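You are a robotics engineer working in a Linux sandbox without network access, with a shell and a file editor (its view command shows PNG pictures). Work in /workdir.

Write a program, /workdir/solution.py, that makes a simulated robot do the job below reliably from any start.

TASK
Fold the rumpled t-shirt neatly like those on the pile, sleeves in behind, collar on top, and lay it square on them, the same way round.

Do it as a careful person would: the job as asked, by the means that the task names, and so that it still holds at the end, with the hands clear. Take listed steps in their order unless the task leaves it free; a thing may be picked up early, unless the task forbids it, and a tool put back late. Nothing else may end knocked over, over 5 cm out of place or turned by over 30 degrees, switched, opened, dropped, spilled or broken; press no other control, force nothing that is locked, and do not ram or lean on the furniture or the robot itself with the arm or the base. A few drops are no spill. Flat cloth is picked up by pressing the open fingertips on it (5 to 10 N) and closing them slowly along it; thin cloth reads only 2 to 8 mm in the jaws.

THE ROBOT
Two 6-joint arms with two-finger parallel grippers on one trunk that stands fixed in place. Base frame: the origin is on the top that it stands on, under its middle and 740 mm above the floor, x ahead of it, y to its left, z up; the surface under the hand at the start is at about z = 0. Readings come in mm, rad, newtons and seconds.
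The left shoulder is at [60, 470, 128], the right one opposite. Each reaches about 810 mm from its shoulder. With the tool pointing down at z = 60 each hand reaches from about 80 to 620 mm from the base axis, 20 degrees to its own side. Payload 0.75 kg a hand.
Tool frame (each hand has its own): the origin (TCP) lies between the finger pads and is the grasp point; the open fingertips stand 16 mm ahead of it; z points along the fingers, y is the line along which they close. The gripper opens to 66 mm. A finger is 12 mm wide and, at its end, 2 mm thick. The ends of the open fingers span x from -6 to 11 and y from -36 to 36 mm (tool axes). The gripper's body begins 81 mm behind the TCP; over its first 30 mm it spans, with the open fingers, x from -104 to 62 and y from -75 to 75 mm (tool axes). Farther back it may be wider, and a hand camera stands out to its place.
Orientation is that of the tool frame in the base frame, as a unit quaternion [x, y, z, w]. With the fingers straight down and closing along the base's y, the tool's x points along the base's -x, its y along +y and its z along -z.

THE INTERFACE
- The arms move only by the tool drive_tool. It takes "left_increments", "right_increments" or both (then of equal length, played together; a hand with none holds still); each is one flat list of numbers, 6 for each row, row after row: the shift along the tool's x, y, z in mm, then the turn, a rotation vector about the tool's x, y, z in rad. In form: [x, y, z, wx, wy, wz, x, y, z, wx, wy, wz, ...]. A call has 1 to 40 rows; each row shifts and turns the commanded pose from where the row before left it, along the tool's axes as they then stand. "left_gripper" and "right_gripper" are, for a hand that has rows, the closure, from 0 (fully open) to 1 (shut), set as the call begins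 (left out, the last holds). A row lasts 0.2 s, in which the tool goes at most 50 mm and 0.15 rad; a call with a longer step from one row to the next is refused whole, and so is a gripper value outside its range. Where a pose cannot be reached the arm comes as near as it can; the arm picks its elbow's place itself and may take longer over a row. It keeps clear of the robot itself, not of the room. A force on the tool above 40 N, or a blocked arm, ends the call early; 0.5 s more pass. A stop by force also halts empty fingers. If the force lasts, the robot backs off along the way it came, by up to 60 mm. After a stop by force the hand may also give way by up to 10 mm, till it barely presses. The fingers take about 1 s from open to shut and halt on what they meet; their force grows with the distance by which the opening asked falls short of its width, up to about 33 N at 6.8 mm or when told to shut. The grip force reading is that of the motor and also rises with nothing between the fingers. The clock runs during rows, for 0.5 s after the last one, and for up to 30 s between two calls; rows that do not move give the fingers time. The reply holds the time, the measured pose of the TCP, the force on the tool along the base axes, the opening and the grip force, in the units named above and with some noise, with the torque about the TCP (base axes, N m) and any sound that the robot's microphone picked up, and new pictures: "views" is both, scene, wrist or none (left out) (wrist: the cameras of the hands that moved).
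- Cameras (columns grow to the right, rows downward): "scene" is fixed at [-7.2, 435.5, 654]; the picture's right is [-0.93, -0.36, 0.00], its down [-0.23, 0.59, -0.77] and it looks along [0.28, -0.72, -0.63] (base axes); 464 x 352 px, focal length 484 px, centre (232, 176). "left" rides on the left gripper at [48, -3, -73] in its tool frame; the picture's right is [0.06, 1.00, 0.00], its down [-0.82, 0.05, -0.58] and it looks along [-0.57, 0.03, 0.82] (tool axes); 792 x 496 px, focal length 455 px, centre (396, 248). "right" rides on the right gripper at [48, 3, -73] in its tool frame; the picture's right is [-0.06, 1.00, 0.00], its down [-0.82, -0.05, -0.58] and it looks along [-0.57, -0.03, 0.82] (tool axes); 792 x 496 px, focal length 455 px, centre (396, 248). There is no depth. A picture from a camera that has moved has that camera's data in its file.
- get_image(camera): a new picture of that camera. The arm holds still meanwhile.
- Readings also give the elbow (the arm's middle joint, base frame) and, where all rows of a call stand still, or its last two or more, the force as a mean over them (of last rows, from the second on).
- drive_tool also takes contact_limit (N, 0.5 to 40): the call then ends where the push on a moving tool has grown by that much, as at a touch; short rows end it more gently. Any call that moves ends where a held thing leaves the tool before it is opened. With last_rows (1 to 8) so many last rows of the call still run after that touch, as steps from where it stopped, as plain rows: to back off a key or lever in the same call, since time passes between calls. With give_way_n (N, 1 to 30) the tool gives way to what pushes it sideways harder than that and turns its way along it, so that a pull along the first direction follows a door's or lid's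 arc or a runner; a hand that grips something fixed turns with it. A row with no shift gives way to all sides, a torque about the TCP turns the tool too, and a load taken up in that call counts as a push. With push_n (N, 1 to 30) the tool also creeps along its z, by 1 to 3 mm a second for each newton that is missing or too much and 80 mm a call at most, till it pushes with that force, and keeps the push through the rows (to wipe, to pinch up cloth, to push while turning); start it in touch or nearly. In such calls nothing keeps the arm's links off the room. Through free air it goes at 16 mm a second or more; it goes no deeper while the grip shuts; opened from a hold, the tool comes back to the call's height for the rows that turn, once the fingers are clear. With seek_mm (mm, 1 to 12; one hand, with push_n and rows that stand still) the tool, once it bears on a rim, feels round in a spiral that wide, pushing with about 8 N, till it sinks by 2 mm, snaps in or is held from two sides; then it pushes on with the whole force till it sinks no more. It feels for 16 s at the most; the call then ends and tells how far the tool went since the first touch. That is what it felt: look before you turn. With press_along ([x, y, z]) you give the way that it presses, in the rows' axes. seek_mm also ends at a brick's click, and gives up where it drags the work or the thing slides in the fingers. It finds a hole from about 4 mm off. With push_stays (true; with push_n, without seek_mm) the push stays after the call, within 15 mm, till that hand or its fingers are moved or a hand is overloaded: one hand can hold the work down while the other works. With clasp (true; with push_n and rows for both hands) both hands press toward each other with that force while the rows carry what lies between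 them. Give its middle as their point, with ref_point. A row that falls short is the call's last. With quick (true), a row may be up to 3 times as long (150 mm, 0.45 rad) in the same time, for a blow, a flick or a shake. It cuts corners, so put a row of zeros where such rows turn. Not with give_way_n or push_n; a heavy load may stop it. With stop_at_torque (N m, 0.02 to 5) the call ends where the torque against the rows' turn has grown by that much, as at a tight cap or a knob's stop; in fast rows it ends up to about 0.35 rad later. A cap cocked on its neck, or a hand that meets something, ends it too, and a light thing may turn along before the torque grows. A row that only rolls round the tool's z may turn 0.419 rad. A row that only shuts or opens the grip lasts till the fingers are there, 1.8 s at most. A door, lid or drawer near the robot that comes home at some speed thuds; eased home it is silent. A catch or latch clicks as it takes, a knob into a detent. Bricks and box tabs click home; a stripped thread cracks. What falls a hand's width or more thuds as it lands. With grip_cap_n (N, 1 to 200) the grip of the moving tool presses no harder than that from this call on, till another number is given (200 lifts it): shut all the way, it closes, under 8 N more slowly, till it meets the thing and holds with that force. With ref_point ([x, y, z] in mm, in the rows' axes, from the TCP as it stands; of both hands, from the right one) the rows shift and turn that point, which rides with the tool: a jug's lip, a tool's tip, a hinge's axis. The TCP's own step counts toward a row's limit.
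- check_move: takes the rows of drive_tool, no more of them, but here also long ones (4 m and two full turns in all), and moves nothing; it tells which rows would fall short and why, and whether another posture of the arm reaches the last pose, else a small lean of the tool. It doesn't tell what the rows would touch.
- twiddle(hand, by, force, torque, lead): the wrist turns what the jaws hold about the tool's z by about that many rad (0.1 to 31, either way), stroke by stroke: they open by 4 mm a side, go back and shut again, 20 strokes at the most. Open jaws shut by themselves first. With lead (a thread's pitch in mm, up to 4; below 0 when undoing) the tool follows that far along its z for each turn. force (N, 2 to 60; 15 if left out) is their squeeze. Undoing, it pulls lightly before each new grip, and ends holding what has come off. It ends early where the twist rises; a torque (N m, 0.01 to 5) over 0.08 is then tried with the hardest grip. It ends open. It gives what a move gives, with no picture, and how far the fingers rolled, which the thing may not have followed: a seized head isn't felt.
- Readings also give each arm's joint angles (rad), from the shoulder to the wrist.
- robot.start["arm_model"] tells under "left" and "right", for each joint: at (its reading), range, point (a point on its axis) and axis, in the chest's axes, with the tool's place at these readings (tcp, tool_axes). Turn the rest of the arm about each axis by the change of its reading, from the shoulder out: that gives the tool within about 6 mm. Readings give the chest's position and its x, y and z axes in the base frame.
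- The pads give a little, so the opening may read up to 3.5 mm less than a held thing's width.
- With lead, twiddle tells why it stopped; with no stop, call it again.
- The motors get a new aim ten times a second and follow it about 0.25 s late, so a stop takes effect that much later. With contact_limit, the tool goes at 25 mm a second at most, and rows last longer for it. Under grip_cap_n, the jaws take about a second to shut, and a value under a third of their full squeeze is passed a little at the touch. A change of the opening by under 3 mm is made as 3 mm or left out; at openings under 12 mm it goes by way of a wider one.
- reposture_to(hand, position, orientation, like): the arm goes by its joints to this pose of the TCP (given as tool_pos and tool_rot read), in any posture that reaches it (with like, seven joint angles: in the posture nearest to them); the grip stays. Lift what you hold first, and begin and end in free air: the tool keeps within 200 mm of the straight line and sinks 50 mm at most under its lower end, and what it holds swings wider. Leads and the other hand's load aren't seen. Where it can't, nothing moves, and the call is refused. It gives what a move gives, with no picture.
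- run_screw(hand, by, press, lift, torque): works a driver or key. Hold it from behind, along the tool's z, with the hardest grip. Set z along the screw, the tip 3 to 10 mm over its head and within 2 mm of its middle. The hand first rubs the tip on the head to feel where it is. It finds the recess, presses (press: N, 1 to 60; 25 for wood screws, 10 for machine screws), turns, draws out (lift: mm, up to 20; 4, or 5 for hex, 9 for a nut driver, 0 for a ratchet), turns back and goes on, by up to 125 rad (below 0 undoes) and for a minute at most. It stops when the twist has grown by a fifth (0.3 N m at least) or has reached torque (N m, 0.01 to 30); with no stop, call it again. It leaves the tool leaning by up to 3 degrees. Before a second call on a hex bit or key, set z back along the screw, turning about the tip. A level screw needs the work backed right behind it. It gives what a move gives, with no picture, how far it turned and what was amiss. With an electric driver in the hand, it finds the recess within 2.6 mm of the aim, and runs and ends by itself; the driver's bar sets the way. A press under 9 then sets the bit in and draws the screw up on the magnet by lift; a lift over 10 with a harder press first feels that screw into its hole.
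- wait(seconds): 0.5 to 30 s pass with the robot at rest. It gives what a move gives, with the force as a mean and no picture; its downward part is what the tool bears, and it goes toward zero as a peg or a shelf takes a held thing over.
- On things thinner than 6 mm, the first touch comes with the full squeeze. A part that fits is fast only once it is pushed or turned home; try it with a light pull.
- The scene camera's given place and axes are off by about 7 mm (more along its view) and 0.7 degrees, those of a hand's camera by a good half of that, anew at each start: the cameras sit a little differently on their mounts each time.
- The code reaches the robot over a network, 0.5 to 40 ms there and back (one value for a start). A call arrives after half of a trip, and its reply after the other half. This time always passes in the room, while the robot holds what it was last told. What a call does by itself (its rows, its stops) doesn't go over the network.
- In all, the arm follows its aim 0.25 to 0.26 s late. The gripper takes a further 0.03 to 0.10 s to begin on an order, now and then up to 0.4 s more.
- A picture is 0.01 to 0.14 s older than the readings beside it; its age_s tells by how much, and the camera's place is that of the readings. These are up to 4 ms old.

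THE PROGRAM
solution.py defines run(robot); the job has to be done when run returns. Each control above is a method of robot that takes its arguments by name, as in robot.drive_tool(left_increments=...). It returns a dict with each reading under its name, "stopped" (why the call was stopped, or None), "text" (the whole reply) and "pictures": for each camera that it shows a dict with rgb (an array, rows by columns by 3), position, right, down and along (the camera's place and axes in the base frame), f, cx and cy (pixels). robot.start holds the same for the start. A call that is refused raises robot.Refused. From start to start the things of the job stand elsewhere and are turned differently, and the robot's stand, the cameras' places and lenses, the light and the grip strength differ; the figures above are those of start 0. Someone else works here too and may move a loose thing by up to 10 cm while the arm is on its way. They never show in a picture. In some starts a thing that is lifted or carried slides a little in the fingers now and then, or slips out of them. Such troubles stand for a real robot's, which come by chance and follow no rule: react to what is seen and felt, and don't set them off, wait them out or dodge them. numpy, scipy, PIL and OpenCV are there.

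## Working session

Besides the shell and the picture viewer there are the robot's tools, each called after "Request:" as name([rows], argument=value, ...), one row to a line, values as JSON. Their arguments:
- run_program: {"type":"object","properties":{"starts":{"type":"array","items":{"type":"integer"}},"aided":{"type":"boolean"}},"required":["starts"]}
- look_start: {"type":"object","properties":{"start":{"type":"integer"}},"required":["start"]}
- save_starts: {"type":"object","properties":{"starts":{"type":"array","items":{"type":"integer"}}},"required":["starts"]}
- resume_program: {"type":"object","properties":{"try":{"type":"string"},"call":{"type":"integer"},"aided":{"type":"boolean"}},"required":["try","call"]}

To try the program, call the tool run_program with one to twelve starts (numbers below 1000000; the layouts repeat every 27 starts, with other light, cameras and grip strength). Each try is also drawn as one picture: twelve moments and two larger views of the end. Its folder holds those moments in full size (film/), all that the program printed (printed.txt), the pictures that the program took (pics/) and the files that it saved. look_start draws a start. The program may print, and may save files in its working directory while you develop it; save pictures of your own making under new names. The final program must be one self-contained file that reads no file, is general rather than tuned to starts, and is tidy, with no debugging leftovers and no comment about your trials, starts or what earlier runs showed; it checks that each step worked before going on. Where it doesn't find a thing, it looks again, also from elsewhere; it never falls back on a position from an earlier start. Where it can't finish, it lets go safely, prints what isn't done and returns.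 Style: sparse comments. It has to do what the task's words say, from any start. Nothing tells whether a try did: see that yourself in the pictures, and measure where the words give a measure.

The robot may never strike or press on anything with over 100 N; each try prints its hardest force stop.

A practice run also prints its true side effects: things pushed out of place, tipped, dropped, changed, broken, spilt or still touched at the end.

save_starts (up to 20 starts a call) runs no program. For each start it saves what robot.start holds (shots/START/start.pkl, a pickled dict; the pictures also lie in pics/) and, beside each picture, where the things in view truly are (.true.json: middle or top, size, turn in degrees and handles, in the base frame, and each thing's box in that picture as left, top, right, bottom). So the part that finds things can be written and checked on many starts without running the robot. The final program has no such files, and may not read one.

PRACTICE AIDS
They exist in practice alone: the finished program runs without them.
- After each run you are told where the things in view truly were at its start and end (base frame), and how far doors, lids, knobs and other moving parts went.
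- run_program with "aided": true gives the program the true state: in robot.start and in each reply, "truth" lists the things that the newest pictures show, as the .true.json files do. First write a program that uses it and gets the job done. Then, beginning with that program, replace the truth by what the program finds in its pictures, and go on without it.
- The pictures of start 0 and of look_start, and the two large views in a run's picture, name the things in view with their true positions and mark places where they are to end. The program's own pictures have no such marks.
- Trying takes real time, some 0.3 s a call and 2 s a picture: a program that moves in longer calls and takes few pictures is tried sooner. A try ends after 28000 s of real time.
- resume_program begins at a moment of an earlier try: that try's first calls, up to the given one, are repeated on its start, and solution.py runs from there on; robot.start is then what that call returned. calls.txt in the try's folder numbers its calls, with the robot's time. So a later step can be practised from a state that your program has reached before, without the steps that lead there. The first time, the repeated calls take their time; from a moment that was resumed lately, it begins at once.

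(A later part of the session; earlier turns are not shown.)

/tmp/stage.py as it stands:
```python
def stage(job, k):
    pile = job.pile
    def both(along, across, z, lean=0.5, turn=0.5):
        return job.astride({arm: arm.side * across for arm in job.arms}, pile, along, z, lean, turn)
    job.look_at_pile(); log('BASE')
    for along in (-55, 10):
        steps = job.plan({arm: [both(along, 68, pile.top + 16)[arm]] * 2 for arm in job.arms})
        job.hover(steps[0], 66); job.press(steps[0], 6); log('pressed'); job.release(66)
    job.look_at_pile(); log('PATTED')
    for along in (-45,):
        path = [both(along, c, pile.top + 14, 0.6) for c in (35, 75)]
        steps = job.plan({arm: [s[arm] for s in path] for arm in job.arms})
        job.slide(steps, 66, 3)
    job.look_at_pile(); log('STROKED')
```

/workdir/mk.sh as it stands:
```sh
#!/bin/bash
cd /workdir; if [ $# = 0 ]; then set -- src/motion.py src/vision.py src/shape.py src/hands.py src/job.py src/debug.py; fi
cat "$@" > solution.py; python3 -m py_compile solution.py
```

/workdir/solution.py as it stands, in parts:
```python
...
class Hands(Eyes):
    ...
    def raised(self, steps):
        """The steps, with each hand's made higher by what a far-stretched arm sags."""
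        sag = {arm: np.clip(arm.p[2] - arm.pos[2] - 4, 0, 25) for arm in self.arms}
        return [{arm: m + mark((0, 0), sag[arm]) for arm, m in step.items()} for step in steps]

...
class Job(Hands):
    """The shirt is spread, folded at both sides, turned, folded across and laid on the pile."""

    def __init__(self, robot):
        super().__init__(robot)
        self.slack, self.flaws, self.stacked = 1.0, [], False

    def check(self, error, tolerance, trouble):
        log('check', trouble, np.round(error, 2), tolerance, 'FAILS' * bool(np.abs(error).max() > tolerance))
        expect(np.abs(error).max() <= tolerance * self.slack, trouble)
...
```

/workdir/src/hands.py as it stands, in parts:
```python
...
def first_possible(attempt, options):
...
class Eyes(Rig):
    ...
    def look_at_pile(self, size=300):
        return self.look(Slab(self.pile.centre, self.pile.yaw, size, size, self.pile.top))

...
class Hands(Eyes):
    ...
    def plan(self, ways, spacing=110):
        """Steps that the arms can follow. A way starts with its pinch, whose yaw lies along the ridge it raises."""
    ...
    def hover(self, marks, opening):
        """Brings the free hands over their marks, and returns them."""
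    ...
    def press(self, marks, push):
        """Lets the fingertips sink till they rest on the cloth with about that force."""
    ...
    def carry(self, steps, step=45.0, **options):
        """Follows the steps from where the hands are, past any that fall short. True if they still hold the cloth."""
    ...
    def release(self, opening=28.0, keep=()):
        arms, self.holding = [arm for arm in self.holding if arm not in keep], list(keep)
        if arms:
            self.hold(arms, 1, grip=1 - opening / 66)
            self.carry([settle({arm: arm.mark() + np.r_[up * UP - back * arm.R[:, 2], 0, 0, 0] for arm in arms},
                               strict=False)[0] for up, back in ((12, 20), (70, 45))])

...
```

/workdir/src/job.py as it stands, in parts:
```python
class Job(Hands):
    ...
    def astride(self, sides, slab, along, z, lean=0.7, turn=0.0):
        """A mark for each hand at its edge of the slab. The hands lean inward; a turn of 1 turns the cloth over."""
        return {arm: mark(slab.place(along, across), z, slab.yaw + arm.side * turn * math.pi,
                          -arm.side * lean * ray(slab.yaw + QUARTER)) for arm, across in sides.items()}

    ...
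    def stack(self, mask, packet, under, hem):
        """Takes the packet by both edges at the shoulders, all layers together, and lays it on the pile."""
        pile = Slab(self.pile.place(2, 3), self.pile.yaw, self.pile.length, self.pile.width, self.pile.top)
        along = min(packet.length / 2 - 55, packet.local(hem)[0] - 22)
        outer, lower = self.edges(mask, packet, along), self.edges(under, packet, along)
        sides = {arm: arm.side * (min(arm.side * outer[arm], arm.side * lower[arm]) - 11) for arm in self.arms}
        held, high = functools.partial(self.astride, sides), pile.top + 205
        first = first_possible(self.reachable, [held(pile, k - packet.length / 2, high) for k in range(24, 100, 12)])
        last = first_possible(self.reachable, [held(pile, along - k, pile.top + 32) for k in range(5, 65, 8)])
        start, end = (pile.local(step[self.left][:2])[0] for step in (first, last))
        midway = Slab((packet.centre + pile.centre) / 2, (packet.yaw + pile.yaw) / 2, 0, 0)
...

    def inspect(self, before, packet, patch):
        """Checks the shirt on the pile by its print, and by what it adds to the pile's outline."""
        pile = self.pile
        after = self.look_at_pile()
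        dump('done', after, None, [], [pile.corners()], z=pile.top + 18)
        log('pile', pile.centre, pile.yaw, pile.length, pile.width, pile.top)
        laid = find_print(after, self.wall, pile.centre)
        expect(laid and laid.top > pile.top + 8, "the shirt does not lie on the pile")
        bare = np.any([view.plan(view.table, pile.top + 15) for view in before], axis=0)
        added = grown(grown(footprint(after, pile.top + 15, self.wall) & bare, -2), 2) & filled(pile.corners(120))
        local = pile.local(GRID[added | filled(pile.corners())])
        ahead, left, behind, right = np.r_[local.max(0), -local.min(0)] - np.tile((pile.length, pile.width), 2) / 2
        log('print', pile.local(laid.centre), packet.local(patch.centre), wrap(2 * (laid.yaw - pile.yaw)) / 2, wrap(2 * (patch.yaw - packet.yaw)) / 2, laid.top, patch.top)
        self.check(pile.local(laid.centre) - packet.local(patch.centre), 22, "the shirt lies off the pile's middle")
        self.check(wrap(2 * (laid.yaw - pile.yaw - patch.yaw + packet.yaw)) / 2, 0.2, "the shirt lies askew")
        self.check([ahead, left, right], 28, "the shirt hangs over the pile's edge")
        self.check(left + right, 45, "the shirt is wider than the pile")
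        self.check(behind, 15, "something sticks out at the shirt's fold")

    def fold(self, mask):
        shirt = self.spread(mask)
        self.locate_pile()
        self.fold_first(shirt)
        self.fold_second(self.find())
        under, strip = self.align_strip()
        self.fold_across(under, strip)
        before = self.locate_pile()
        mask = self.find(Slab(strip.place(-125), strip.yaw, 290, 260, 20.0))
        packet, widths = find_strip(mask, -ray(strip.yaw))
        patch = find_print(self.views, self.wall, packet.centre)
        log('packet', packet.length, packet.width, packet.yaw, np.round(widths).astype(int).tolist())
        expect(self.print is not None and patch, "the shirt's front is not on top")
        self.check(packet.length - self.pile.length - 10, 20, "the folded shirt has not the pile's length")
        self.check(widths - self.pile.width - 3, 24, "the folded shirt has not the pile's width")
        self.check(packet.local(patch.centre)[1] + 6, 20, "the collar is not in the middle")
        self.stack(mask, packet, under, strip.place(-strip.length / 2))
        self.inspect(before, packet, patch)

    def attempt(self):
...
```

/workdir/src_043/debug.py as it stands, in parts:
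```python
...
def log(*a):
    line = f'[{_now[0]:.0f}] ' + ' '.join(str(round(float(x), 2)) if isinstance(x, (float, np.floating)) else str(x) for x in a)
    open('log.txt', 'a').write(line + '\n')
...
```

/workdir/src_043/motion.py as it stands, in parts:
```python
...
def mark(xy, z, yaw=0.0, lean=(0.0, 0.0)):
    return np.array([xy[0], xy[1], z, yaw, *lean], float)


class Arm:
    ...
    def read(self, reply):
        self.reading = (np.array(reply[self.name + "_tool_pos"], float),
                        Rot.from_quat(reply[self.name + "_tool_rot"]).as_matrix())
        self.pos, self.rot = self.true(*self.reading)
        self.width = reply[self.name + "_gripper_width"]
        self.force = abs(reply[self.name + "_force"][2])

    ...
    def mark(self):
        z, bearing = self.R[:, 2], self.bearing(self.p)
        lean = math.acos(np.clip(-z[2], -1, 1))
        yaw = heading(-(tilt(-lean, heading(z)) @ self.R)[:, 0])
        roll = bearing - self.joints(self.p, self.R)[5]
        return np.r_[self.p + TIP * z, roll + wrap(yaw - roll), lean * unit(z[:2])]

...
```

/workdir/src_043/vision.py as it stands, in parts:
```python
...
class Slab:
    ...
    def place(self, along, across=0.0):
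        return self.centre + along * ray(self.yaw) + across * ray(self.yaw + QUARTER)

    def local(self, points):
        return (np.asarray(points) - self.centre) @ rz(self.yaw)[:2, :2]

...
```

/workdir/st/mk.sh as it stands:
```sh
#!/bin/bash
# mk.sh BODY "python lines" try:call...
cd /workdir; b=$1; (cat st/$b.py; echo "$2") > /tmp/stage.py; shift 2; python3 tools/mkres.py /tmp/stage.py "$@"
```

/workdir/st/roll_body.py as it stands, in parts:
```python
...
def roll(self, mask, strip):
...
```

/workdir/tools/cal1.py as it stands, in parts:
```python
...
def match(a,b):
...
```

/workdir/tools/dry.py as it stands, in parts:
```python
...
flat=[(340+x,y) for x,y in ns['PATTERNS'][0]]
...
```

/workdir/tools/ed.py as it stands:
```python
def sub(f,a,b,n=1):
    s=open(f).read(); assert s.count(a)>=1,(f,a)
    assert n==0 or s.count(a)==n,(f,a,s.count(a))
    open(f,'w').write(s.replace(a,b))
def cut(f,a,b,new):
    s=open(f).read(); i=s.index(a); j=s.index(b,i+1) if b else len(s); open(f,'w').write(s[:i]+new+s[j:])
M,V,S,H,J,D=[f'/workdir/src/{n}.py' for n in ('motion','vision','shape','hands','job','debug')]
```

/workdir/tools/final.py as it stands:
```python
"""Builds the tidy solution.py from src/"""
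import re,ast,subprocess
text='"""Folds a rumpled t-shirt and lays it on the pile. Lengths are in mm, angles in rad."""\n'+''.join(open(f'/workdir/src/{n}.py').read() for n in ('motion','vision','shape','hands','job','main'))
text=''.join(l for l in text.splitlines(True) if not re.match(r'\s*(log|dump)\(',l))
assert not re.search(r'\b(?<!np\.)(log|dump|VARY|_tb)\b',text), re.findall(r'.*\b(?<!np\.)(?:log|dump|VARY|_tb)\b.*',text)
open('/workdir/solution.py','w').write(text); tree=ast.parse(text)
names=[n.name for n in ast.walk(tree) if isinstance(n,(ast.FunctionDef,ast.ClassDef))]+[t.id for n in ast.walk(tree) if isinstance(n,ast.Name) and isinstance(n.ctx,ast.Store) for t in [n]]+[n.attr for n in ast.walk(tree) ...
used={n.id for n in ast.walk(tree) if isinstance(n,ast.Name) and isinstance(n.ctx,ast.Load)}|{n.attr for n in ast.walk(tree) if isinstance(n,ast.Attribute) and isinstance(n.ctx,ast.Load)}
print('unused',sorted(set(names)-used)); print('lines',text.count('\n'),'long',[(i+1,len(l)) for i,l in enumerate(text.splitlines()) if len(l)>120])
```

View /workdir/view/b.png

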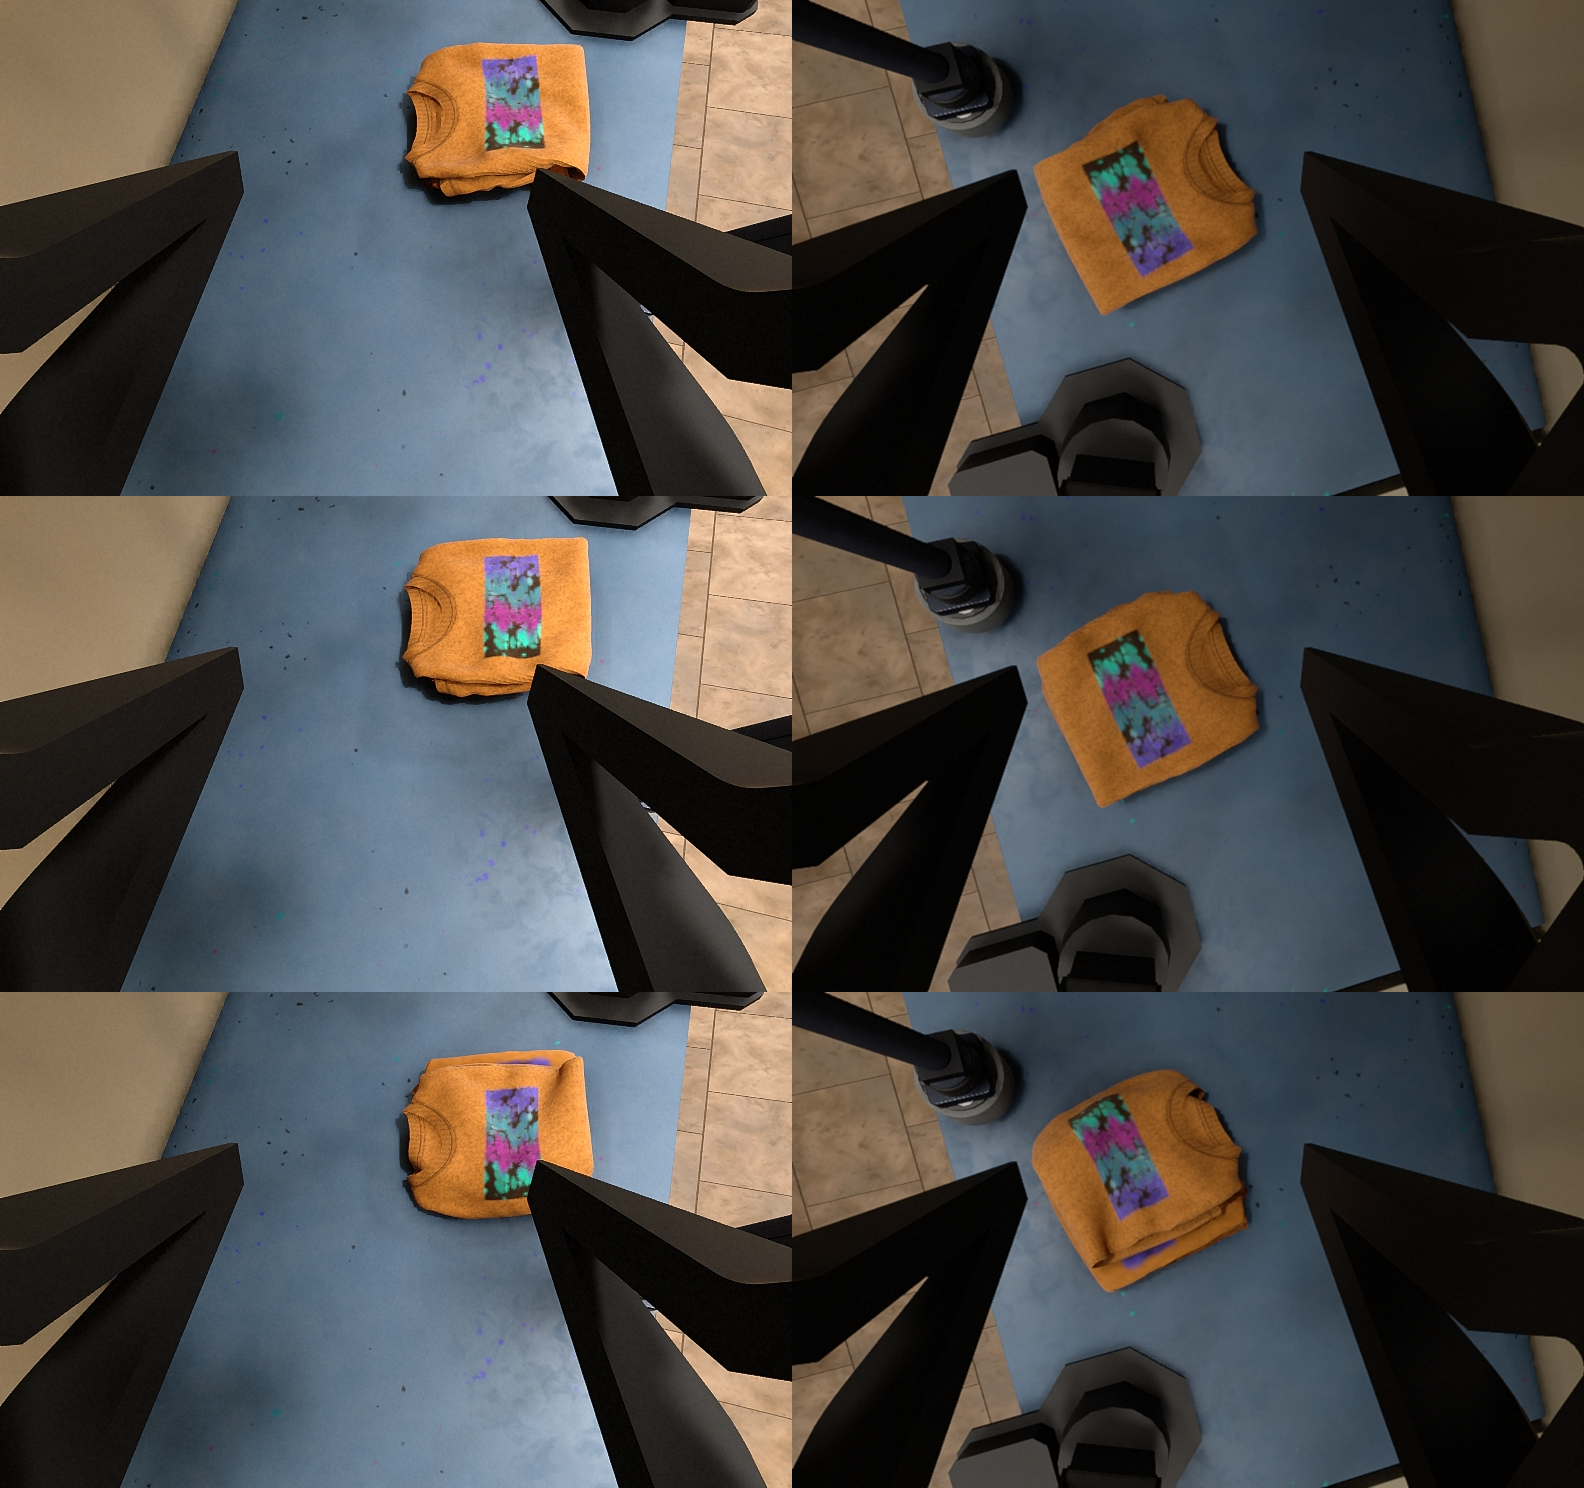

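```bash
cd /workdir && cp -r src src_044 && python3 - <<'E'
exec(open('tools/ed.py').read())
sub(J,"    def inspect(self, before, packet, patch):",'''    def pat(self, along):
        """Pats both side folds flat with the open fingertips, as near to that place as the hands can get."""
        def way(shift):
            marks = self.astride({arm: arm.side * 68 for arm in self.arms}, self.pile, along + shift,
                                 self.pile.top + 16, 0.5, 0.5)
            return self.plan({arm: [m, m + mark((0, 0), 70)] for arm, m in marks.items()})

        with contextlib.suppress(Trouble):
            marks = first_possible(way, (0, 15, -15, 30, -30))[0]
            log('pat', *[np.round(np.r_[self.pile.local(m[:2]), m[3:]], 1) for m in marks.values()])
            self.hover(marks, 66)
            self.press(marks, 3)
        self.release(66)

    def inspect(self, before, packet, patch):''')
sub(J,"        self.inspect(before, packet, patch)\n","        for along in (15, -55):\n            self.pat(along)\n        self.inspect(before, packet, patch)\n")
E
cat tools/dry.py; cat > st/pat2.py <<'E'
def stage(job, k):
    for along in (15, -55): job.pat(along)
    job.look_at_pile(); log('PATTED')
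E
st/mk.sh pat2 "" 042_start124:111 042_start134:110 042_start125:110 042_start131:110 && echo ok
```

```text
"""dry.py [layouts]: kinematic run on canned masks for the piles of the given layouts"""
import sys,os,json,glob,time,pickle; sys.path.insert(0,'/workdir/tools'); os.chdir('/tmp')
import numpy as np, cv2
from fake import Fake
ns={}; exec(open('/workdir/solution.py').read(),ns)
Slab=ns['Slab']; poly=lambda p: ns['filled'](np.array(p,float)); M=lambda n: cv2.imread(f'/workdir/runs/011_start7/{n}.png',0)>0
flat=[(340+x,y) for x,y in ns['PATTERNS'][0]]
J=ns['Job']; ns['dump']=lambda *a,**k:None; ns['Logged'].CAP=1e3
verbose='-v' in sys.argv
ns['log']=lambda *a: print(*[round(float(x),2) if isinstance(x,float) else x for x in a]) if verbose or a[0] in('ENDED','TROUBLE') else last.append(a)
st=pickle.load(open('/workdir/runs/022_start7/state.pkl','rb'))
for V in [int(v) for v in sys.argv[1:] if v!='-v'] or range(23):
    last=[]; wall=(600,586,644)[V%3]
    t=json.load(open(sorted(glob.glob(f'/workdir/shots/{V}/pics/*scene.true.json'))[0])); t=t['things']
    p=max([x for x in t if 'folded' in x['name']],key=lambda x:x['centre'][2]); yaw=np.radians([v for k,v in p.items() if 'turn' in k or 'yaw' in k][0]+90)
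    rough=[(x+(10 if y>300 else 0)*(1 if V%2 else -1),y-(30 if y>300 else 0)) for x,y in flat]; one=[(wall-290+x,y) for x,y in ns['PATTERNS'][1]]
    laid=poly([(460,535),(420,330),(330,60),(290,100),(300,300)]); x0=wall-300
    masks=[M('m00_heap'),laid,M('m02_diag'),poly(rough),poly(one),poly([(x0+max(x,-88),y) for x,y in ns['PATTERNS'][0]]),poly([(x0+np.clip(x,-90,90),y) for x,y in ns['PATTERNS'][0]]),'strip','packet']
    def shirt(s,z=4):
        m=masks.pop(0); s.print=1 if len(masks) in (4,5) else None
        if isinstance(m,str):
            q=s.strip_place(); q.width=176; m=poly(q.corners() if m=='strip' else Slab(q.place(-140),q.yaw,228,195).corners())
        s.mask=m; s.unseen=m&False; s.print=1 if len(masks) in (0,4,5) else None; return m
    def survey(s):
        s.wall=s.left.wall=s.right.wall=wall; s.left_end,s.right_end=(548 if V%3==0 else 650),-530; s.note_pile(Slab(p['centre'][:2],yaw,219,181,37))
        for arm in s.arms:
            arm.view=ns['View'](f.start['pictures'][arm.name],arm); arm.fingers=np.unpackbits(st['arms'][arm.name][1]).reshape(496,792)>0
            arm.blind=ns['grown'](np.pad(arm.fingers[1:-1,1:-1],1,constant_values=True),12)
    J.survey=survey; J.shirt=shirt; J.pile_moved=lambda s:False; J.ATTEMPTS=1; J.inspect=lambda *a:None; J.locate_pile=lambda s:s.look(Slab(s.pile.centre,s.pile.yaw,300,300,40)); ns['find_print']=lambda v,w,c:Slab(c,0,70,140,40)
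    ns['_chosen'].clear(); f=Fake(ns,V); t0=time.time(); j=J(f); print('   run', j.run(), 'fetch', j.fetch(j.pile.centre,52)); j.park()
    print(V,np.round(p['centre'][:2]),round(yaw,2),'bad',f.bad,'t',round(f.t),'gap',round(f.mingap),'cpu',round(time.time()-t0,1),[(round(a[1]),round(a[3])) for a in last if a[0]=='lay from'],[a[-1] for a in last if a[0]=='lay flat'])
ok
```

Request:
resume_program(try="042_start124", call=111, aided=true)

```text
start 124: the program ran to its end; ended at 284 s after 23 calls; force stops 0; side effects: none; picture: runs/047_start124/film.png
truly, at the start (base frame, mm): orange t-shirt middle [235.0, 86.0, 26.0], its own corners (two of the hem, then the upper outer ends) [[249.0, 73.0, 1.0], [241.0, 140.0, 1.0], [236.0, 181.0, 5.0], [265.0, -8.0, 1.0]], the middle of its top edge [282.0, 192.0, 1.0], 24% lying open; folded orange t-shirt middle [177.0, -183.0, 31.0], turned -75.0 degrees; folded orange t-shirt middle [190.0, -182.0, 10.0], turned -78.0 degrees
truly, at the end (base frame, mm): orange t-shirt middle [168.0, -177.0, 53.0], its own corners (two of the hem, then the upper outer ends) [[234.0, -75.0, 46.0], [253.0, -205.0, 50.0], [185.0, -156.0, 56.0], [137.0, -189.0, 47.0]], the middle of its top edge [286.0, -149.0, 43.0], 31% lying open
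```

```bash
cd /workdir; cut -c1-125 runs/047_start124/log.txt | awk '!(/truth/ && substr($0,7)==p){print} /truth/{p=substr($0,7)}'
```

```text
[255] resumed 042_start124 111 0
[255] pat [15.  68.  -1.5 -0.  -0.7] [ 15.  -68.   -1.3  -0.1   0.5]
[256]     truth [[230, -80, 48], [253, -208, 50], [184, -161, 57], [136, -193, 46]] neck [281.0, -158.0, 43.0] open 0.29 top 
[261]   #114 n17 L[177, -95, 123] w66.0 Fz-1.0 R[211, -253, 131] w66.0 Fz1.2  
[262]   #115 n2 L[176, -94, 68] w66.0 Fz5.1 R[212, -257, 76] w66.0 Fz3.4  
[262]     truth [[231, -80, 46], [253, -208, 50], [184, -160, 57], [136, -192, 47]] neck [282.0, -158.0, 43.0] open 0.3 top 7
[263]   #116 n5 L[176, -95, 67] w66.0 Fz5.7 R[214, -256, 72] w66.0 Fz5.4  
[263]     truth [[231, -80, 46], [254, -208, 50], [184, -160, 56], [136, -192, 47]] neck [282.0, -158.0, 43.0] open 0.29 top 
[264]   #117 n2 L[176, -95, 66] w66.0 Fz6.0 R[214, -256, 70] w66.0 Fz3.2  
[264]     truth [[231, -80, 46], [254, -208, 50], [184, -161, 56], [136, -193, 47]] neck [282.0, -158.0, 43.0] open 0.29 top 
[266]   #118 n3 L[176, -95, 66] w66.0 Fz6.1 R[213, -255, 69] w66.0 Fz5.3  
[266]     truth [[231, -80, 46], [254, -207, 50], [184, -160, 56], [136, -193, 47]] neck [282.0, -158.0, 43.0] open 0.29 top 
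[267]   #119 n3 L[176, -95, 66] w66.0 Fz5.6 R[213, -254, 68] w66.0 Fz4.9  
[267] touch [-2.  3.  5.] [ 1. -2.  1.]
[267]   #120 n1 L[176, -95, 66] w66.0 Fz5.3 R[213, -254, 67] w66.0 Fz4.1  
[268]   #121 n3 L[175, -67, 141] w66.0 Fz-4.9 R[214, -273, 167] w66.0 Fz-5.0  
[268]     truth [[230, -75, 47], [253, -206, 50], [184, -159, 56], [136, -192, 47]] neck [284.0, -152.0, 43.0] open 0.31 top 
[268] pat [-55.   68.   -1.8  -0.4  -0.9] [-55.  -68.    1.8  -0.1   0.5]
[273]   #124 n13 L[115, -116, 127] w66.0 Fz3.7 R[146, -270, 134] w66.0 Fz2.2  
[274]   #125 n2 L[115, -113, 73] w65.8 Fz7.3 R[145, -275, 77] w66.0 Fz5.2  
[274]     truth [[230, -75, 46], [253, -206, 50], [183, -158, 56], [136, -192, 47]] neck [284.0, -152.0, 43.0] open 0.31 top 
[276]   #126 n5 L[115, -113, 72] w65.8 Fz7.4 R[145, -274, 74] w66.0 Fz4.6  
[276]     truth [[230, -75, 46], [253, -206, 50], [183, -158, 56], [136, -192, 47]] neck [284.0, -152.0, 43.0] open 0.3 top 7
[277]   #127 n2 L[115, -113, 72] w65.8 Fz8.4 R[145, -274, 73] w66.0 Fz5.4  
[277] touch [ 1.  4. 10.] [ 1. -3.  6.]
[277]   #128 n1 L[115, -113, 72] w65.8 Fz9.0 R[145, -274, 73] w66.0 Fz5.9  
[277]     truth [[230, -75, 46], [253, -206, 50], [183, -159, 56], [136, -192, 47]] neck [284.0, -152.0, 43.0] open 0.3 top 7
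[279]   #129 n3 L[128, -76, 136] w66.0 Fz-5.5 R[149, -294, 174] w66.0 Fz-4.6  
[279]     truth [[234, -75, 46], [253, -205, 50], [185, -156, 56], [137, -189, 47]] neck [286.0, -149.0, 43.0] open 0.31 top 
[284]   #132 n17 L[186, 126, 479] w66.0 Fz-6.7 R[163, -217, 497] w66.0 Fz-11.3  
[284] PATTED
```

```bash
cd /workdir && python3 - <<'E'
exec(open('tools/ed.py').read())
cut(J,"        with contextlib.suppress(Trouble):\n            marks = first_possible(way, (0, 15","    def inspect(",'''        with contextlib.suppress(Trouble):
            steps = first_possible(way, (0, 15, -15, 30, -30))
            log('pat', *[np.round(np.r_[self.pile.local(m[:2]), m[3:]], 1) for m in steps[0].values()])
            self.hover(steps[0], 66)
            self.press(steps[0], 3)
            self.carry(steps[1:])
        self.holding = []

''')
E
grep -n "def pat" -A 18 src/job.py; st/mk.sh pat2 "" 042_start124:111 042_start134:110 042_start125:110 042_start131:110 && echo ok
cat > tools/pats.py <<'E'
import sys,re,ast,numpy as np
for d in sys.argv[1:]:
    L=open(f'/workdir/runs/{d}/log.txt').read().split('\n'); prev=None; print(d)
    last=None
    for l in L:
        if 'truth [[' in l:
            c=np.array(ast.literal_eval(l[l.index('{'):])['corners'])[:,:2]; last=(c.mean(0).round(),re.search(r'neck (\[.*?\]) open (\S+) top (\S+)',l).groups(),np.round(np.linalg.norm(c-np.roll(c,1,0),axis=1)))
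            if prev is None: prev=1; print('   first',*last)
        if re.match(r'\[\d+\] (pat |PATTED|pile \[|print|!!|TROUBLE|ENDED|DONE)',l): print('  ',*(last or ()),'|',l[:110])
E
```

```text
267:    def pat(self, along):
268-        """Pats both side folds flat with the open fingertips, as near to that place as the hands can get."""
269-        def way(shift):
270-            marks = self.astride({arm: arm.side * 68 for arm in self.arms}, self.pile, along + shift,
271-                                 self.pile.top + 16, 0.5, 0.5)
272-            return self.plan({arm: [m, m + mark((0, 0), 70)] for arm, m in marks.items()})
273-
274-        with contextlib.suppress(Trouble):
275-            steps = first_possible(way, (0, 15, -15, 30, -30))
276-            log('pat', *[np.round(np.r_[self.pile.local(m[:2]), m[3:]], 1) for m in steps[0].values()])
277-            self.hover(steps[0], 66)
278-            self.press(steps[0], 3)
279-            self.carry(steps[1:])
280-        self.holding = []
281-
282-    def inspect(self, before, packet, patch):
283-        """Checks the shirt on the pile by its print, and by what it adds to the pile's outline."""
284-        pile = self.pile
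285-        after = self.look_at_pile()
ok
```

Request:
resume_program(try="042_start124", call=111, aided=true)

```text
start 124: the program ran to its end; ended at 280 s after 19 calls; force stops 0; side effects: none; picture: runs/048_start124/film.png
truly, at the start (base frame, mm): orange t-shirt middle [235.0, 86.0, 26.0], its own corners (two of the hem, then the upper outer ends) [[249.0, 73.0, 1.0], [241.0, 140.0, 1.0], [236.0, 181.0, 5.0], [265.0, -8.0, 1.0]], the middle of its top edge [282.0, 192.0, 1.0], 24% lying open; folded orange t-shirt middle [177.0, -183.0, 31.0], turned -75.0 degrees; folded orange t-shirt middle [190.0, -182.0, 10.0], turned -78.0 degrees
truly, at the end (base frame, mm): orange t-shirt middle [167.0, -181.0, 53.0], its own corners (two of the hem, then the upper outer ends) [[232.0, -78.0, 47.0], [253.0, -206.0, 50.0], [184.0, -159.0, 57.0], [136.0, -192.0, 47.0]], the middle of its top edge [283.0, -155.0, 43.0], 30% lying open
```

```bash
cd /workdir; python3 tools/pats.py 046_start124 047_start124 048_start124; grep "#" runs/048_start124/log.txt
```

```text
046_start124
   first [ 177. -185.] ('[281.0, -158.0, 43.0]', '0.29', '92.0') [179. 198. 188. 208.]
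   [ 178. -180.] ('[287.0, -155.0, 43.0]', '0.3', '76.0') [182. 201. 188. 211.] | [283] PATTED
047_start124
   | [255] pat [15.  68.  -1.5 -0.  -0.7] [ 15.  -68.   -1.3  -0.1   0.5]
   first [ 177. -185.] ('[281.0, -158.0, 43.0]', '0.29', '92.0') [179. 198. 188. 208.]
   [ 177. -182.] ('[284.0, -152.0, 43.0]', '0.31', '78.0') [181. 201. 188. 213.] | [268] pat [-55.   68.   -1.8  -0.4  -0.9] [-55.  -68.    1.8  -0.1   0.5]
   [ 177. -178.] ('[286.0, -149.0, 43.0]', '0.31', '77.0') [181. 200. 188. 212.] | [284] PATTED
048_start124
   | [255] pat [15.  68.  -1.5 -0.  -0.7] [ 15.  -68.   -1.3  -0.1   0.5]
   first [ 177. -185.] ('[281.0, -158.0, 43.0]', '0.29', '92.0') [179. 198. 188. 208.]
   [ 177. -184.] ('[283.0, -156.0, 43.0]', '0.3', '80.0') [180. 200. 188. 211.] | [265] pat [-55.   68.   -1.8  -0.4  -0.9] [-55.  -68.    1.8  -0.1   0.5]
   [ 177. -182.] ('[283.0, -155.0, 43.0]', '0.3', '79.0') [178. 201. 188. 212.] | [280] PATTED
[261]   #114 n17 L[177, -94, 124] w66.0 Fz0.0 R[211, -253, 131] w66.0 Fz1.1  
[262]   #115 n2 L[177, -94, 68] w66.0 Fz5.1 R[213, -257, 76] w66.0 Fz3.4  
[263]   #116 n5 L[177, -95, 67] w66.0 Fz5.7 R[213, -256, 71] w66.0 Fz4.9  
[264]   #117 n2 L[177, -95, 66] w66.0 Fz6.3 R[214, -255, 70] w66.0 Fz4.6  
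[265]   #118 n2 L[175, -94, 115] w66.0 Fz-3.1 R[210, -256, 131] w66.0 Fz-5.7  
[270]   #121 n13 L[115, -116, 105] w66.0 Fz-4.2 R[145, -270, 133] w66.0 Fz0.5  
[271]   #122 n2 L[114, -112, 72] w66.0 Fz7.2 R[144, -276, 76] w66.0 Fz4.1  
[272]   #123 n5 L[114, -113, 72] w65.8 Fz7.7 R[144, -275, 72] w66.0 Fz5.2  
[273]   #124 n2 L[114, -113, 72] w65.8 Fz8.7 R[144, -275, 72] w66.0 Fz5.5  
[275]   #125 n4 L[114, -113, 127] w66.0 Fz-1.1 R[141, -277, 132] w66.0 Fz-6.8  
[280]   #128 n17 L[188, 126, 480] w66.0 Fz-6.5 R[164, -217, 496] w66.0 Fz-9.3  
```

```bash
cd /workdir && python3 - <<'E'
exec(open('tools/ed.py').read())
sub(J,"[m, m + mark((0, 0), 70)] for arm, m in marks.items()})","[m, m + mark((0, 0), 100)] for arm, m in marks.items()})")
sub(J,"self.pile.place(2, 3)","self.pile.place(1, 2)")
s=open('tools/dry.py').read()
if "'pat'" not in s:
    open('tools/dry.py','w').write(s.replace("[a[-1] for a in last if a[0]=='lay flat'])","[[x.tolist() for x in a[1:]] for a in last if a[0]=='pat'])"))
E
./mk.sh && for g in "0 1 2 3 4 5 6 7" "8 9 10 11 12 13 14 15" "16 17 18 19 20 21 22"; do (OMP_NUM_THREADS=1 python3 tools/dry.py $g > "/tmp/dry_${g%% *}.txt" 2>&1 &) ; done; sleep 100; cat /tmp/dry_0.txt /tmp/dry_8.txt /tmp/dry_16.txt | grep -v "run \[\] fetch True" | cut -c1-230; python3 tools/final.py
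```

```text
0 [ 175. -274.] -0.12 bad 0 t 228 gap 10 cpu 9.1 [(-92, 46)] [[[15.0, 68.0, 1.4, -0.1, -0.6], [15.0, -68.0, 1.5, 0.0, 0.4]], [[-55.0, 68.0, -1.9, -0.4, -0.9], [-55.0, -68.0, 1.4, -0.1, -0.4]]]
1 [ 188. -196.] 0.26 bad 0 t 223 gap 27 cpu 10.4 [(-92, 46)] [[[15.0, 68.0, -1.5, -0.0, -0.7], [15.0, -68.0, -1.3, -0.1, 0.5]], [[-55.0, 68.0, -1.8, -0.4, -0.9], [-55.0, -68.0, -1.3, -0.1, 0.5]]]
2 [ 249. -203.] 0.4 bad 0 t 224 gap 10 cpu 10.1 [(-91, 47)] [[[15.0, 68.0, -1.2, 0.2, -0.5], [15.0, -68.0, -1.2, -0.2, 0.5]], [[-55.0, 68.0, -1.5, -0.1, -0.8], [-55.0, -68.0, -1.2, -0.2, 0.5]]]
3 [ 217. -230.] -0.37 bad 0 t 224 gap 10 cpu 10.1 [(-92, 46)] [[[15.0, 68.0, -1.9, -0.2, -0.5], [15.0, -68.0, 1.2, 0.2, 0.5]], [[-55.0, 68.0, 1.2, -0.2, -0.5], [-55.0, -68.0, 1.2, 0.2, 0.4]]]
BAD 0 right [288. -38. 274.] [ 1.08  0.63  0.46 -0.    2.06  1.08] [0. 0. 0. 0. 0. 0.] 0 0.11
4 [ 215. -231.] 0.37 bad 1 t 222 gap 27 cpu 12.1 [(-92, 46)] [[[15.0, 68.0, -1.4, 0.0, -0.6], [15.0, -68.0, -1.2, -0.2, 0.5]], [[-55.0, 68.0, -1.7, -0.3, -1.0], [-55.0, -68.0, 1.9, -0.2, 0.5]]]
5 [ 281. -337.] 0.03 bad 0 t 227 gap 10 cpu 9.5 [(-91, 47)] [[[15.0, 68.0, -1.5, 0.1, -1.1], [15.0, -68.0, -1.5, -0.0, 0.5]], [[-55.0, 68.0, -1.5, 0.0, -0.9], [-55.0, -68.0, -1.5, -0.0, 0.5]]]
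6 [ 234. -166.] 0.51 bad 0 t 224 gap 10 cpu 11.2 [(-92, 46)] [[[15.0, 68.0, -1.2, 0.1, -0.3], [15.0, -68.0, -1.1, -0.2, 0.4]], [[-55.0, 68.0, -1.2, -0.3, -0.2], [-55.0, -68.0, -1.1, -0.2, 0.4]]]
7 [ 122. -178.] 0.12 bad 0 t 221 gap 27 cpu 10.5 [(-92, 46)] [[[15.0, 68.0, -1.7, -0.2, -0.9], [15.0, -68.0, 1.7, -0.1, 0.5]], [[-55.0, 68.0, -2.1, -0.7, -0.8], [-55.0, -68.0, 1.7, -0.1, 0.5]]]
8 [ 308. -294.] -0.51 bad 0 t 227 gap 10 cpu 12.5 [(-91, 47)] [[[15.0, 68.0, -1.6, 0.0, -1.2], [15.0, -68.0, -2.1, 0.2, 0.4]], [[-55.0, 68.0, 1.2, -0.3, -0.9], [-55.0, -68.0, 1.1, 0.2, 0.4]]]
9 [ 144. -256.] -0.05 bad 0 t 224 gap 10 cpu 11.8 [(-80, 46)] [[[15.0, 68.0, -1.8, -0.2, -0.8], [15.0, -68.0, 1.5, 0.0, 0.4]], [[-55.0, 68.0, -2.0, -0.6, -0.9], [-55.0, -68.0, 1.5, -0.0, 0.1]]]
10 [ 270. -272.] 0.33 bad 0 t 221 gap 27 cpu 13.0 [(-92, 46)] [[[15.0, 68.0, -1.2, 0.2, -0.6], [15.0, -68.0, -1.2, -0.2, 0.5]], [[-55.0, 68.0, -1.5, -0.1, -0.7], [-55.0, -68.0, -1.2, -0.2, 0.5]]]
11 [ 295. -307.] 0.16 bad 0 t 232 gap 10 cpu 11.6 [(-91, 47)] [[[15.0, 68.0, 1.7, 0.2, -0.8], [15.0, -68.0, -1.4, -0.1, 0.5]], [[-55.0, 68.0, -1.5, 0.1, -0.8], [-55.0, -68.0, -1.4, -0.1, 0.5]]]
12 [ 210. -279.] -0.19 bad 0 t 228 gap 10 cpu 11.1 [(-92, 46)] [[[15.0, 68.0, 1.4, -0.1, -0.7], [15.0, -68.0, 1.4, 0.1, 0.5]], [[-55.0, 68.0, -1.8, -0.2, -0.7], [-55.0, -68.0, 1.4, 0.0, 0.3]]]
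13 [ 227. -234.] -0.42 bad 0 t 225 gap 27 cpu 12.4 [(-92, 46)] [[[15.0, 68.0, -2.0, -0.2, -0.6], [15.0, -68.0, 1.2, 0.2, 0.5]], [[-55.0, 68.0, 1.2, -0.2, -0.5], [-55.0, -68.0, 1.2, 0.2, 0.4]]]
14 [ 186. -212.] -0.44 bad 0 t 229 gap 10 cpu 10.9 [(-91, 47)] [[[15.0, 68.0, 1.1, -0.2, -0.5], [15.0, -68.0, 1.1, 0.2, 0.5]], [[-55.0, 68.0, -2.0, -0.2, -0.5], [-55.0, -68.0, 1.3, 0.1, 0.4]]]
15 [ 213. -181.] 0.37 bad 0 t 226 gap 10 cpu 6.9 [(-92, 46)] [[[15.0, 68.0, -1.3, 0.1, -0.5], [15.0, -68.0, -1.2, -0.2, 0.5]], [[-55.0, 68.0, -1.7, -0.2, -0.9], [-55.0, -68.0, -1.2, -0.2, 0.5]]]
16 [ 177. -183.] 0.26 bad 0 t 225 gap 27 cpu 11.6 [(-92, 46)] [[[15.0, 68.0, -1.5, -0.0, -0.7], [15.0, -68.0, 1.8, -0.1, 0.5]], [[-55.0, 68.0, -1.8, -0.4, -0.9], [-55.0, -68.0, -1.3, -0.1, 0.5]]]
17 [ 201. -214.] 0.26 bad 0 t 228 gap 10 cpu 12.0 [(-91, 47)] [[[15.0, 68.0, -1.5, 0.0, -0.6], [15.0, -68.0, 1.8, -0.1, 0.5]], [[-55.0, 68.0, -1.8, -0.3, -0.9], [-55.0, -68.0, -1.3, -0.1, 0.5]]]
BAD 0 right [290.  -9. 228.] [1.11 0.7  0.5  0.   1.96 1.11] [0. 0. 0. 0. 0. 0.] 0 0.09
18 [ 246. -284.] -0.31 bad 1 t 226 gap 10 cpu 13.0 [(-92, 46)] [[[15.0, 68.0, -1.8, -0.2, -0.9], [15.0, -68.0, -1.9, 0.2, 0.5]], [[-55.0, 68.0, -1.9, -0.2, -0.6], [-55.0, -68.0, 1.3, 0.1, 0.3]]]
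19 [ 256. -220.] 0.02 bad 0 t 220 gap 27 cpu 11.6 [(-92, 46)] [[[15.0, 68.0, 1.6, 0.0, -0.5], [15.0, -68.0, -1.6, -0.0, 0.5]], [[-55.0, 68.0, 1.6, -0.0, -0.5], [-55.0, -68.0, -1.6, -0.0, 0.5]]]
20 [ 254. -276.] 0.38 bad 0 t 225 gap 10 cpu 10.0 [(-91, 47)] [[[15.0, 68.0, -1.3, 0.1, -0.6], [15.0, -68.0, -1.2, -0.2, 0.5]], [[-55.0, 68.0, -1.6, -0.2, -0.7], [-55.0, -68.0, -1.2, -0.2, 0.5]]]
21 [ 236. -271.] 0.28 bad 0 t 226 gap 10 cpu 10.6 [(-92, 46)] [[[15.0, 68.0, -1.4, 0.1, -0.6], [15.0, -68.0, -1.3, -0.1, 0.5]], [[-55.0, 68.0, -1.7, -0.2, -0.9], [-55.0, -68.0, -1.3, -0.1, 0.5]]]
22 [ 234. -202.] -0.12 bad 0 t 220 gap 27 cpu 12.6 [(-92, 46)] [[[15.0, 68.0, -1.7, -0.1, -0.5], [15.0, -68.0, 1.4, 0.1, 0.5]], [[-55.0, 68.0, -1.7, -0.1, -0.5], [-55.0, -68.0, 1.4, 0.1, 0.5]]]
unused ['_']
lines 1410 long []
```

```bash
cd /workdir && python3 - <<'E'
exec(open('tools/ed.py').read())
sub(J,"""            self.press(steps[0], 3)
            self.carry(steps[1:])
""","""            self.carry(steps[:1], 25)
            self.carry(steps[1:])
""")
sub(J,"self.pile.top + 16, 0.5, 0.5)","self.pile.top + 17, 0.5, 0.5)")
E
st/mk.sh pat2 "" 042_start128:112 && echo ok
```

```text
ok
```

Request:
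resume_program(try="042_start128", call=112, aided=true)

```text
start 128: the program ran to its end; ended at 277 s after 11 calls; force stops 0; side effects: none; picture: runs/049_start128/film.png
truly, at the start (base frame, mm): orange t-shirt middle [256.0, -68.0, 26.0], its own corners (two of the hem, then the upper outer ends) [[275.0, -67.0, 1.0], [220.0, -28.0, 1.0], [186.0, -4.0, 5.0], [347.0, -108.0, 1.0]], the middle of its top edge [209.0, 37.0, 1.0], 24% lying open; folded orange t-shirt middle [254.0, -276.0, 31.0], turned -68.0 degrees; folded orange t-shirt middle [267.0, -279.0, 10.0], turned -71.0 degrees
truly, at the end (base frame, mm): orange t-shirt middle [242.0, -276.0, 54.0], its own corners (two of the hem, then the upper outer ends) [[296.0, -228.0, 48.0], [321.0, -288.0, 50.0], [260.0, -229.0, 53.0], [196.0, -243.0, 51.0]], the middle of its top edge [354.0, -235.0, 45.0], 31% lying open
```

```bash
cd /workdir; python3 tools/pats.py 049_start128; grep "#" runs/049_start128/log.txt; python3 tools/final.py
```

```text
049_start128
   | [260] pat [15.  68.  -1.2  0.2 -0.5] [ 15.  -68.    2.   -0.2   0.5]
   first [ 252. -274.] ('[353.0, -234.0, 44.0]', '0.29', '81.0') [170. 208. 177. 204.]
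   [ 248. -272.] ('[354.0, -235.0, 45.0]', '0.3', '80.0') [187. 191. 177. 206.] | [268] pat [-55.   68.   -1.6  -0.1  -0.7] [-55.  -68.   -1.2  -0.2   0.5]
   [ 252. -274.] ('[354.0, -235.0, 45.0]', '0.31', '74.0') [171. 211. 174. 211.] | [277] PATTED
[266]   #115 n19 L[239, -192, 136] w65.6 Fz-2.8 R[291, -343, 132] w66.0 Fz4.1  
[267]   #116 n3 L[239, -196, 75] w65.5 Fz4.3 R[289, -342, 65] w66.0 Fz7.3  
[268]   #117 n3 L[238, -194, 138] w65.6 Fz0.0 R[287, -343, 153] w66.0 Fz-6.0  
[271]   #118 n13 L[180, -219, 139] w65.6 Fz-1.3 R[225, -370, 129] w66.0 Fz1.9  
[273]   #119 n3 L[184, -225, 85] w65.3 Fz11.1 R[224, -372, 66] w66.0 Fz5.1  
[274]   #120 n3 L[181, -220, 139] w65.6 Fz-4.4 R[224, -373, 156] w66.0 Fz-5.9  
[277]   #121 n14 L[210, -4, 490] w65.6 Fz-5.8 R[148, -221, 499] w66.0 Fz-12.7  
unused ['_']
lines 1410 long []
```

```bash
cd /workdir && python3 - <<'E'
exec(open('tools/ed.py').read())
sub(H,"The steps, with each hand's made higher by what a far-stretched arm sags.","The steps, made higher by what each arm now sags.")
sub(J,"The shirt is spread, folded at both sides, turned, folded across and laid on the pile.","The shirt is spread, folded at both sides, turned, folded across, laid on the pile and patted flat.")
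E
./mk.sh && OMP_NUM_THREADS=1 python3 tools/dry.py 8 9 2>&1 | cut -c1-120; python3 tools/final.py; cp solution.py final_050.py; diff final_044.py solution.py
```

```text
   run [] fetch True
8 [ 308. -294.] -0.51 bad 0 t 220 gap 10 cpu 7.9 [(-91, 47)] [[[15.0, 68.0, -1.6, 0.0, -1.2], [15.0, -68.0, -2.1, 0.2, 0
   run [] fetch True
9 [ 144. -256.] -0.05 bad 0 t 219 gap 10 cpu 8.3 [(-80, 46)] [[[15.0, 68.0, -1.8, -0.2, -0.8], [15.0, -68.0, 1.5, 0.0, 0
unused ['_']
lines 1410 long []
1032c1032
<         """The steps, with each hand's made higher by what a far-stretched arm sags."""
---
>         """The steps, made higher by what each arm now sags."""
1082c1082
<     """The shirt is spread, folded at both sides, turned, folded across and laid on the pile."""
---
>     """The shirt is spread, folded at both sides, turned, folded across, laid on the pile and patted flat."""
1299c1299
<         pile = Slab(self.pile.place(2, 3), self.pile.yaw, self.pile.length, self.pile.width, self.pile.top)
---
>         pile = Slab(self.pile.place(1, 2), self.pile.yaw, self.pile.length, self.pile.width, self.pile.top)
1326a1327,1340
>     def pat(self, along):
>         """Pats both side folds flat with the open fingertips, as near to that place as the hands can get."""
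>         def way(shift):
>             marks = self.astride({arm: arm.side * 68 for arm in self.arms}, self.pile, along + shift,
>                                  self.pile.top + 17, 0.5, 0.5)
>             return self.plan({arm: [m, m + mark((0, 0), 100)] for arm, m in marks.items()})
> 
>         with contextlib.suppress(Trouble):
>             steps = first_possible(way, (0, 15, -15, 30, -30))
>             self.hover(steps[0], 66)
>             self.carry(steps[:1], 25)
>             self.carry(steps[1:])
>         self.holding = []
> 
1358a1373,1374
>         for along in (15, -55):
>             self.pat(along)
```

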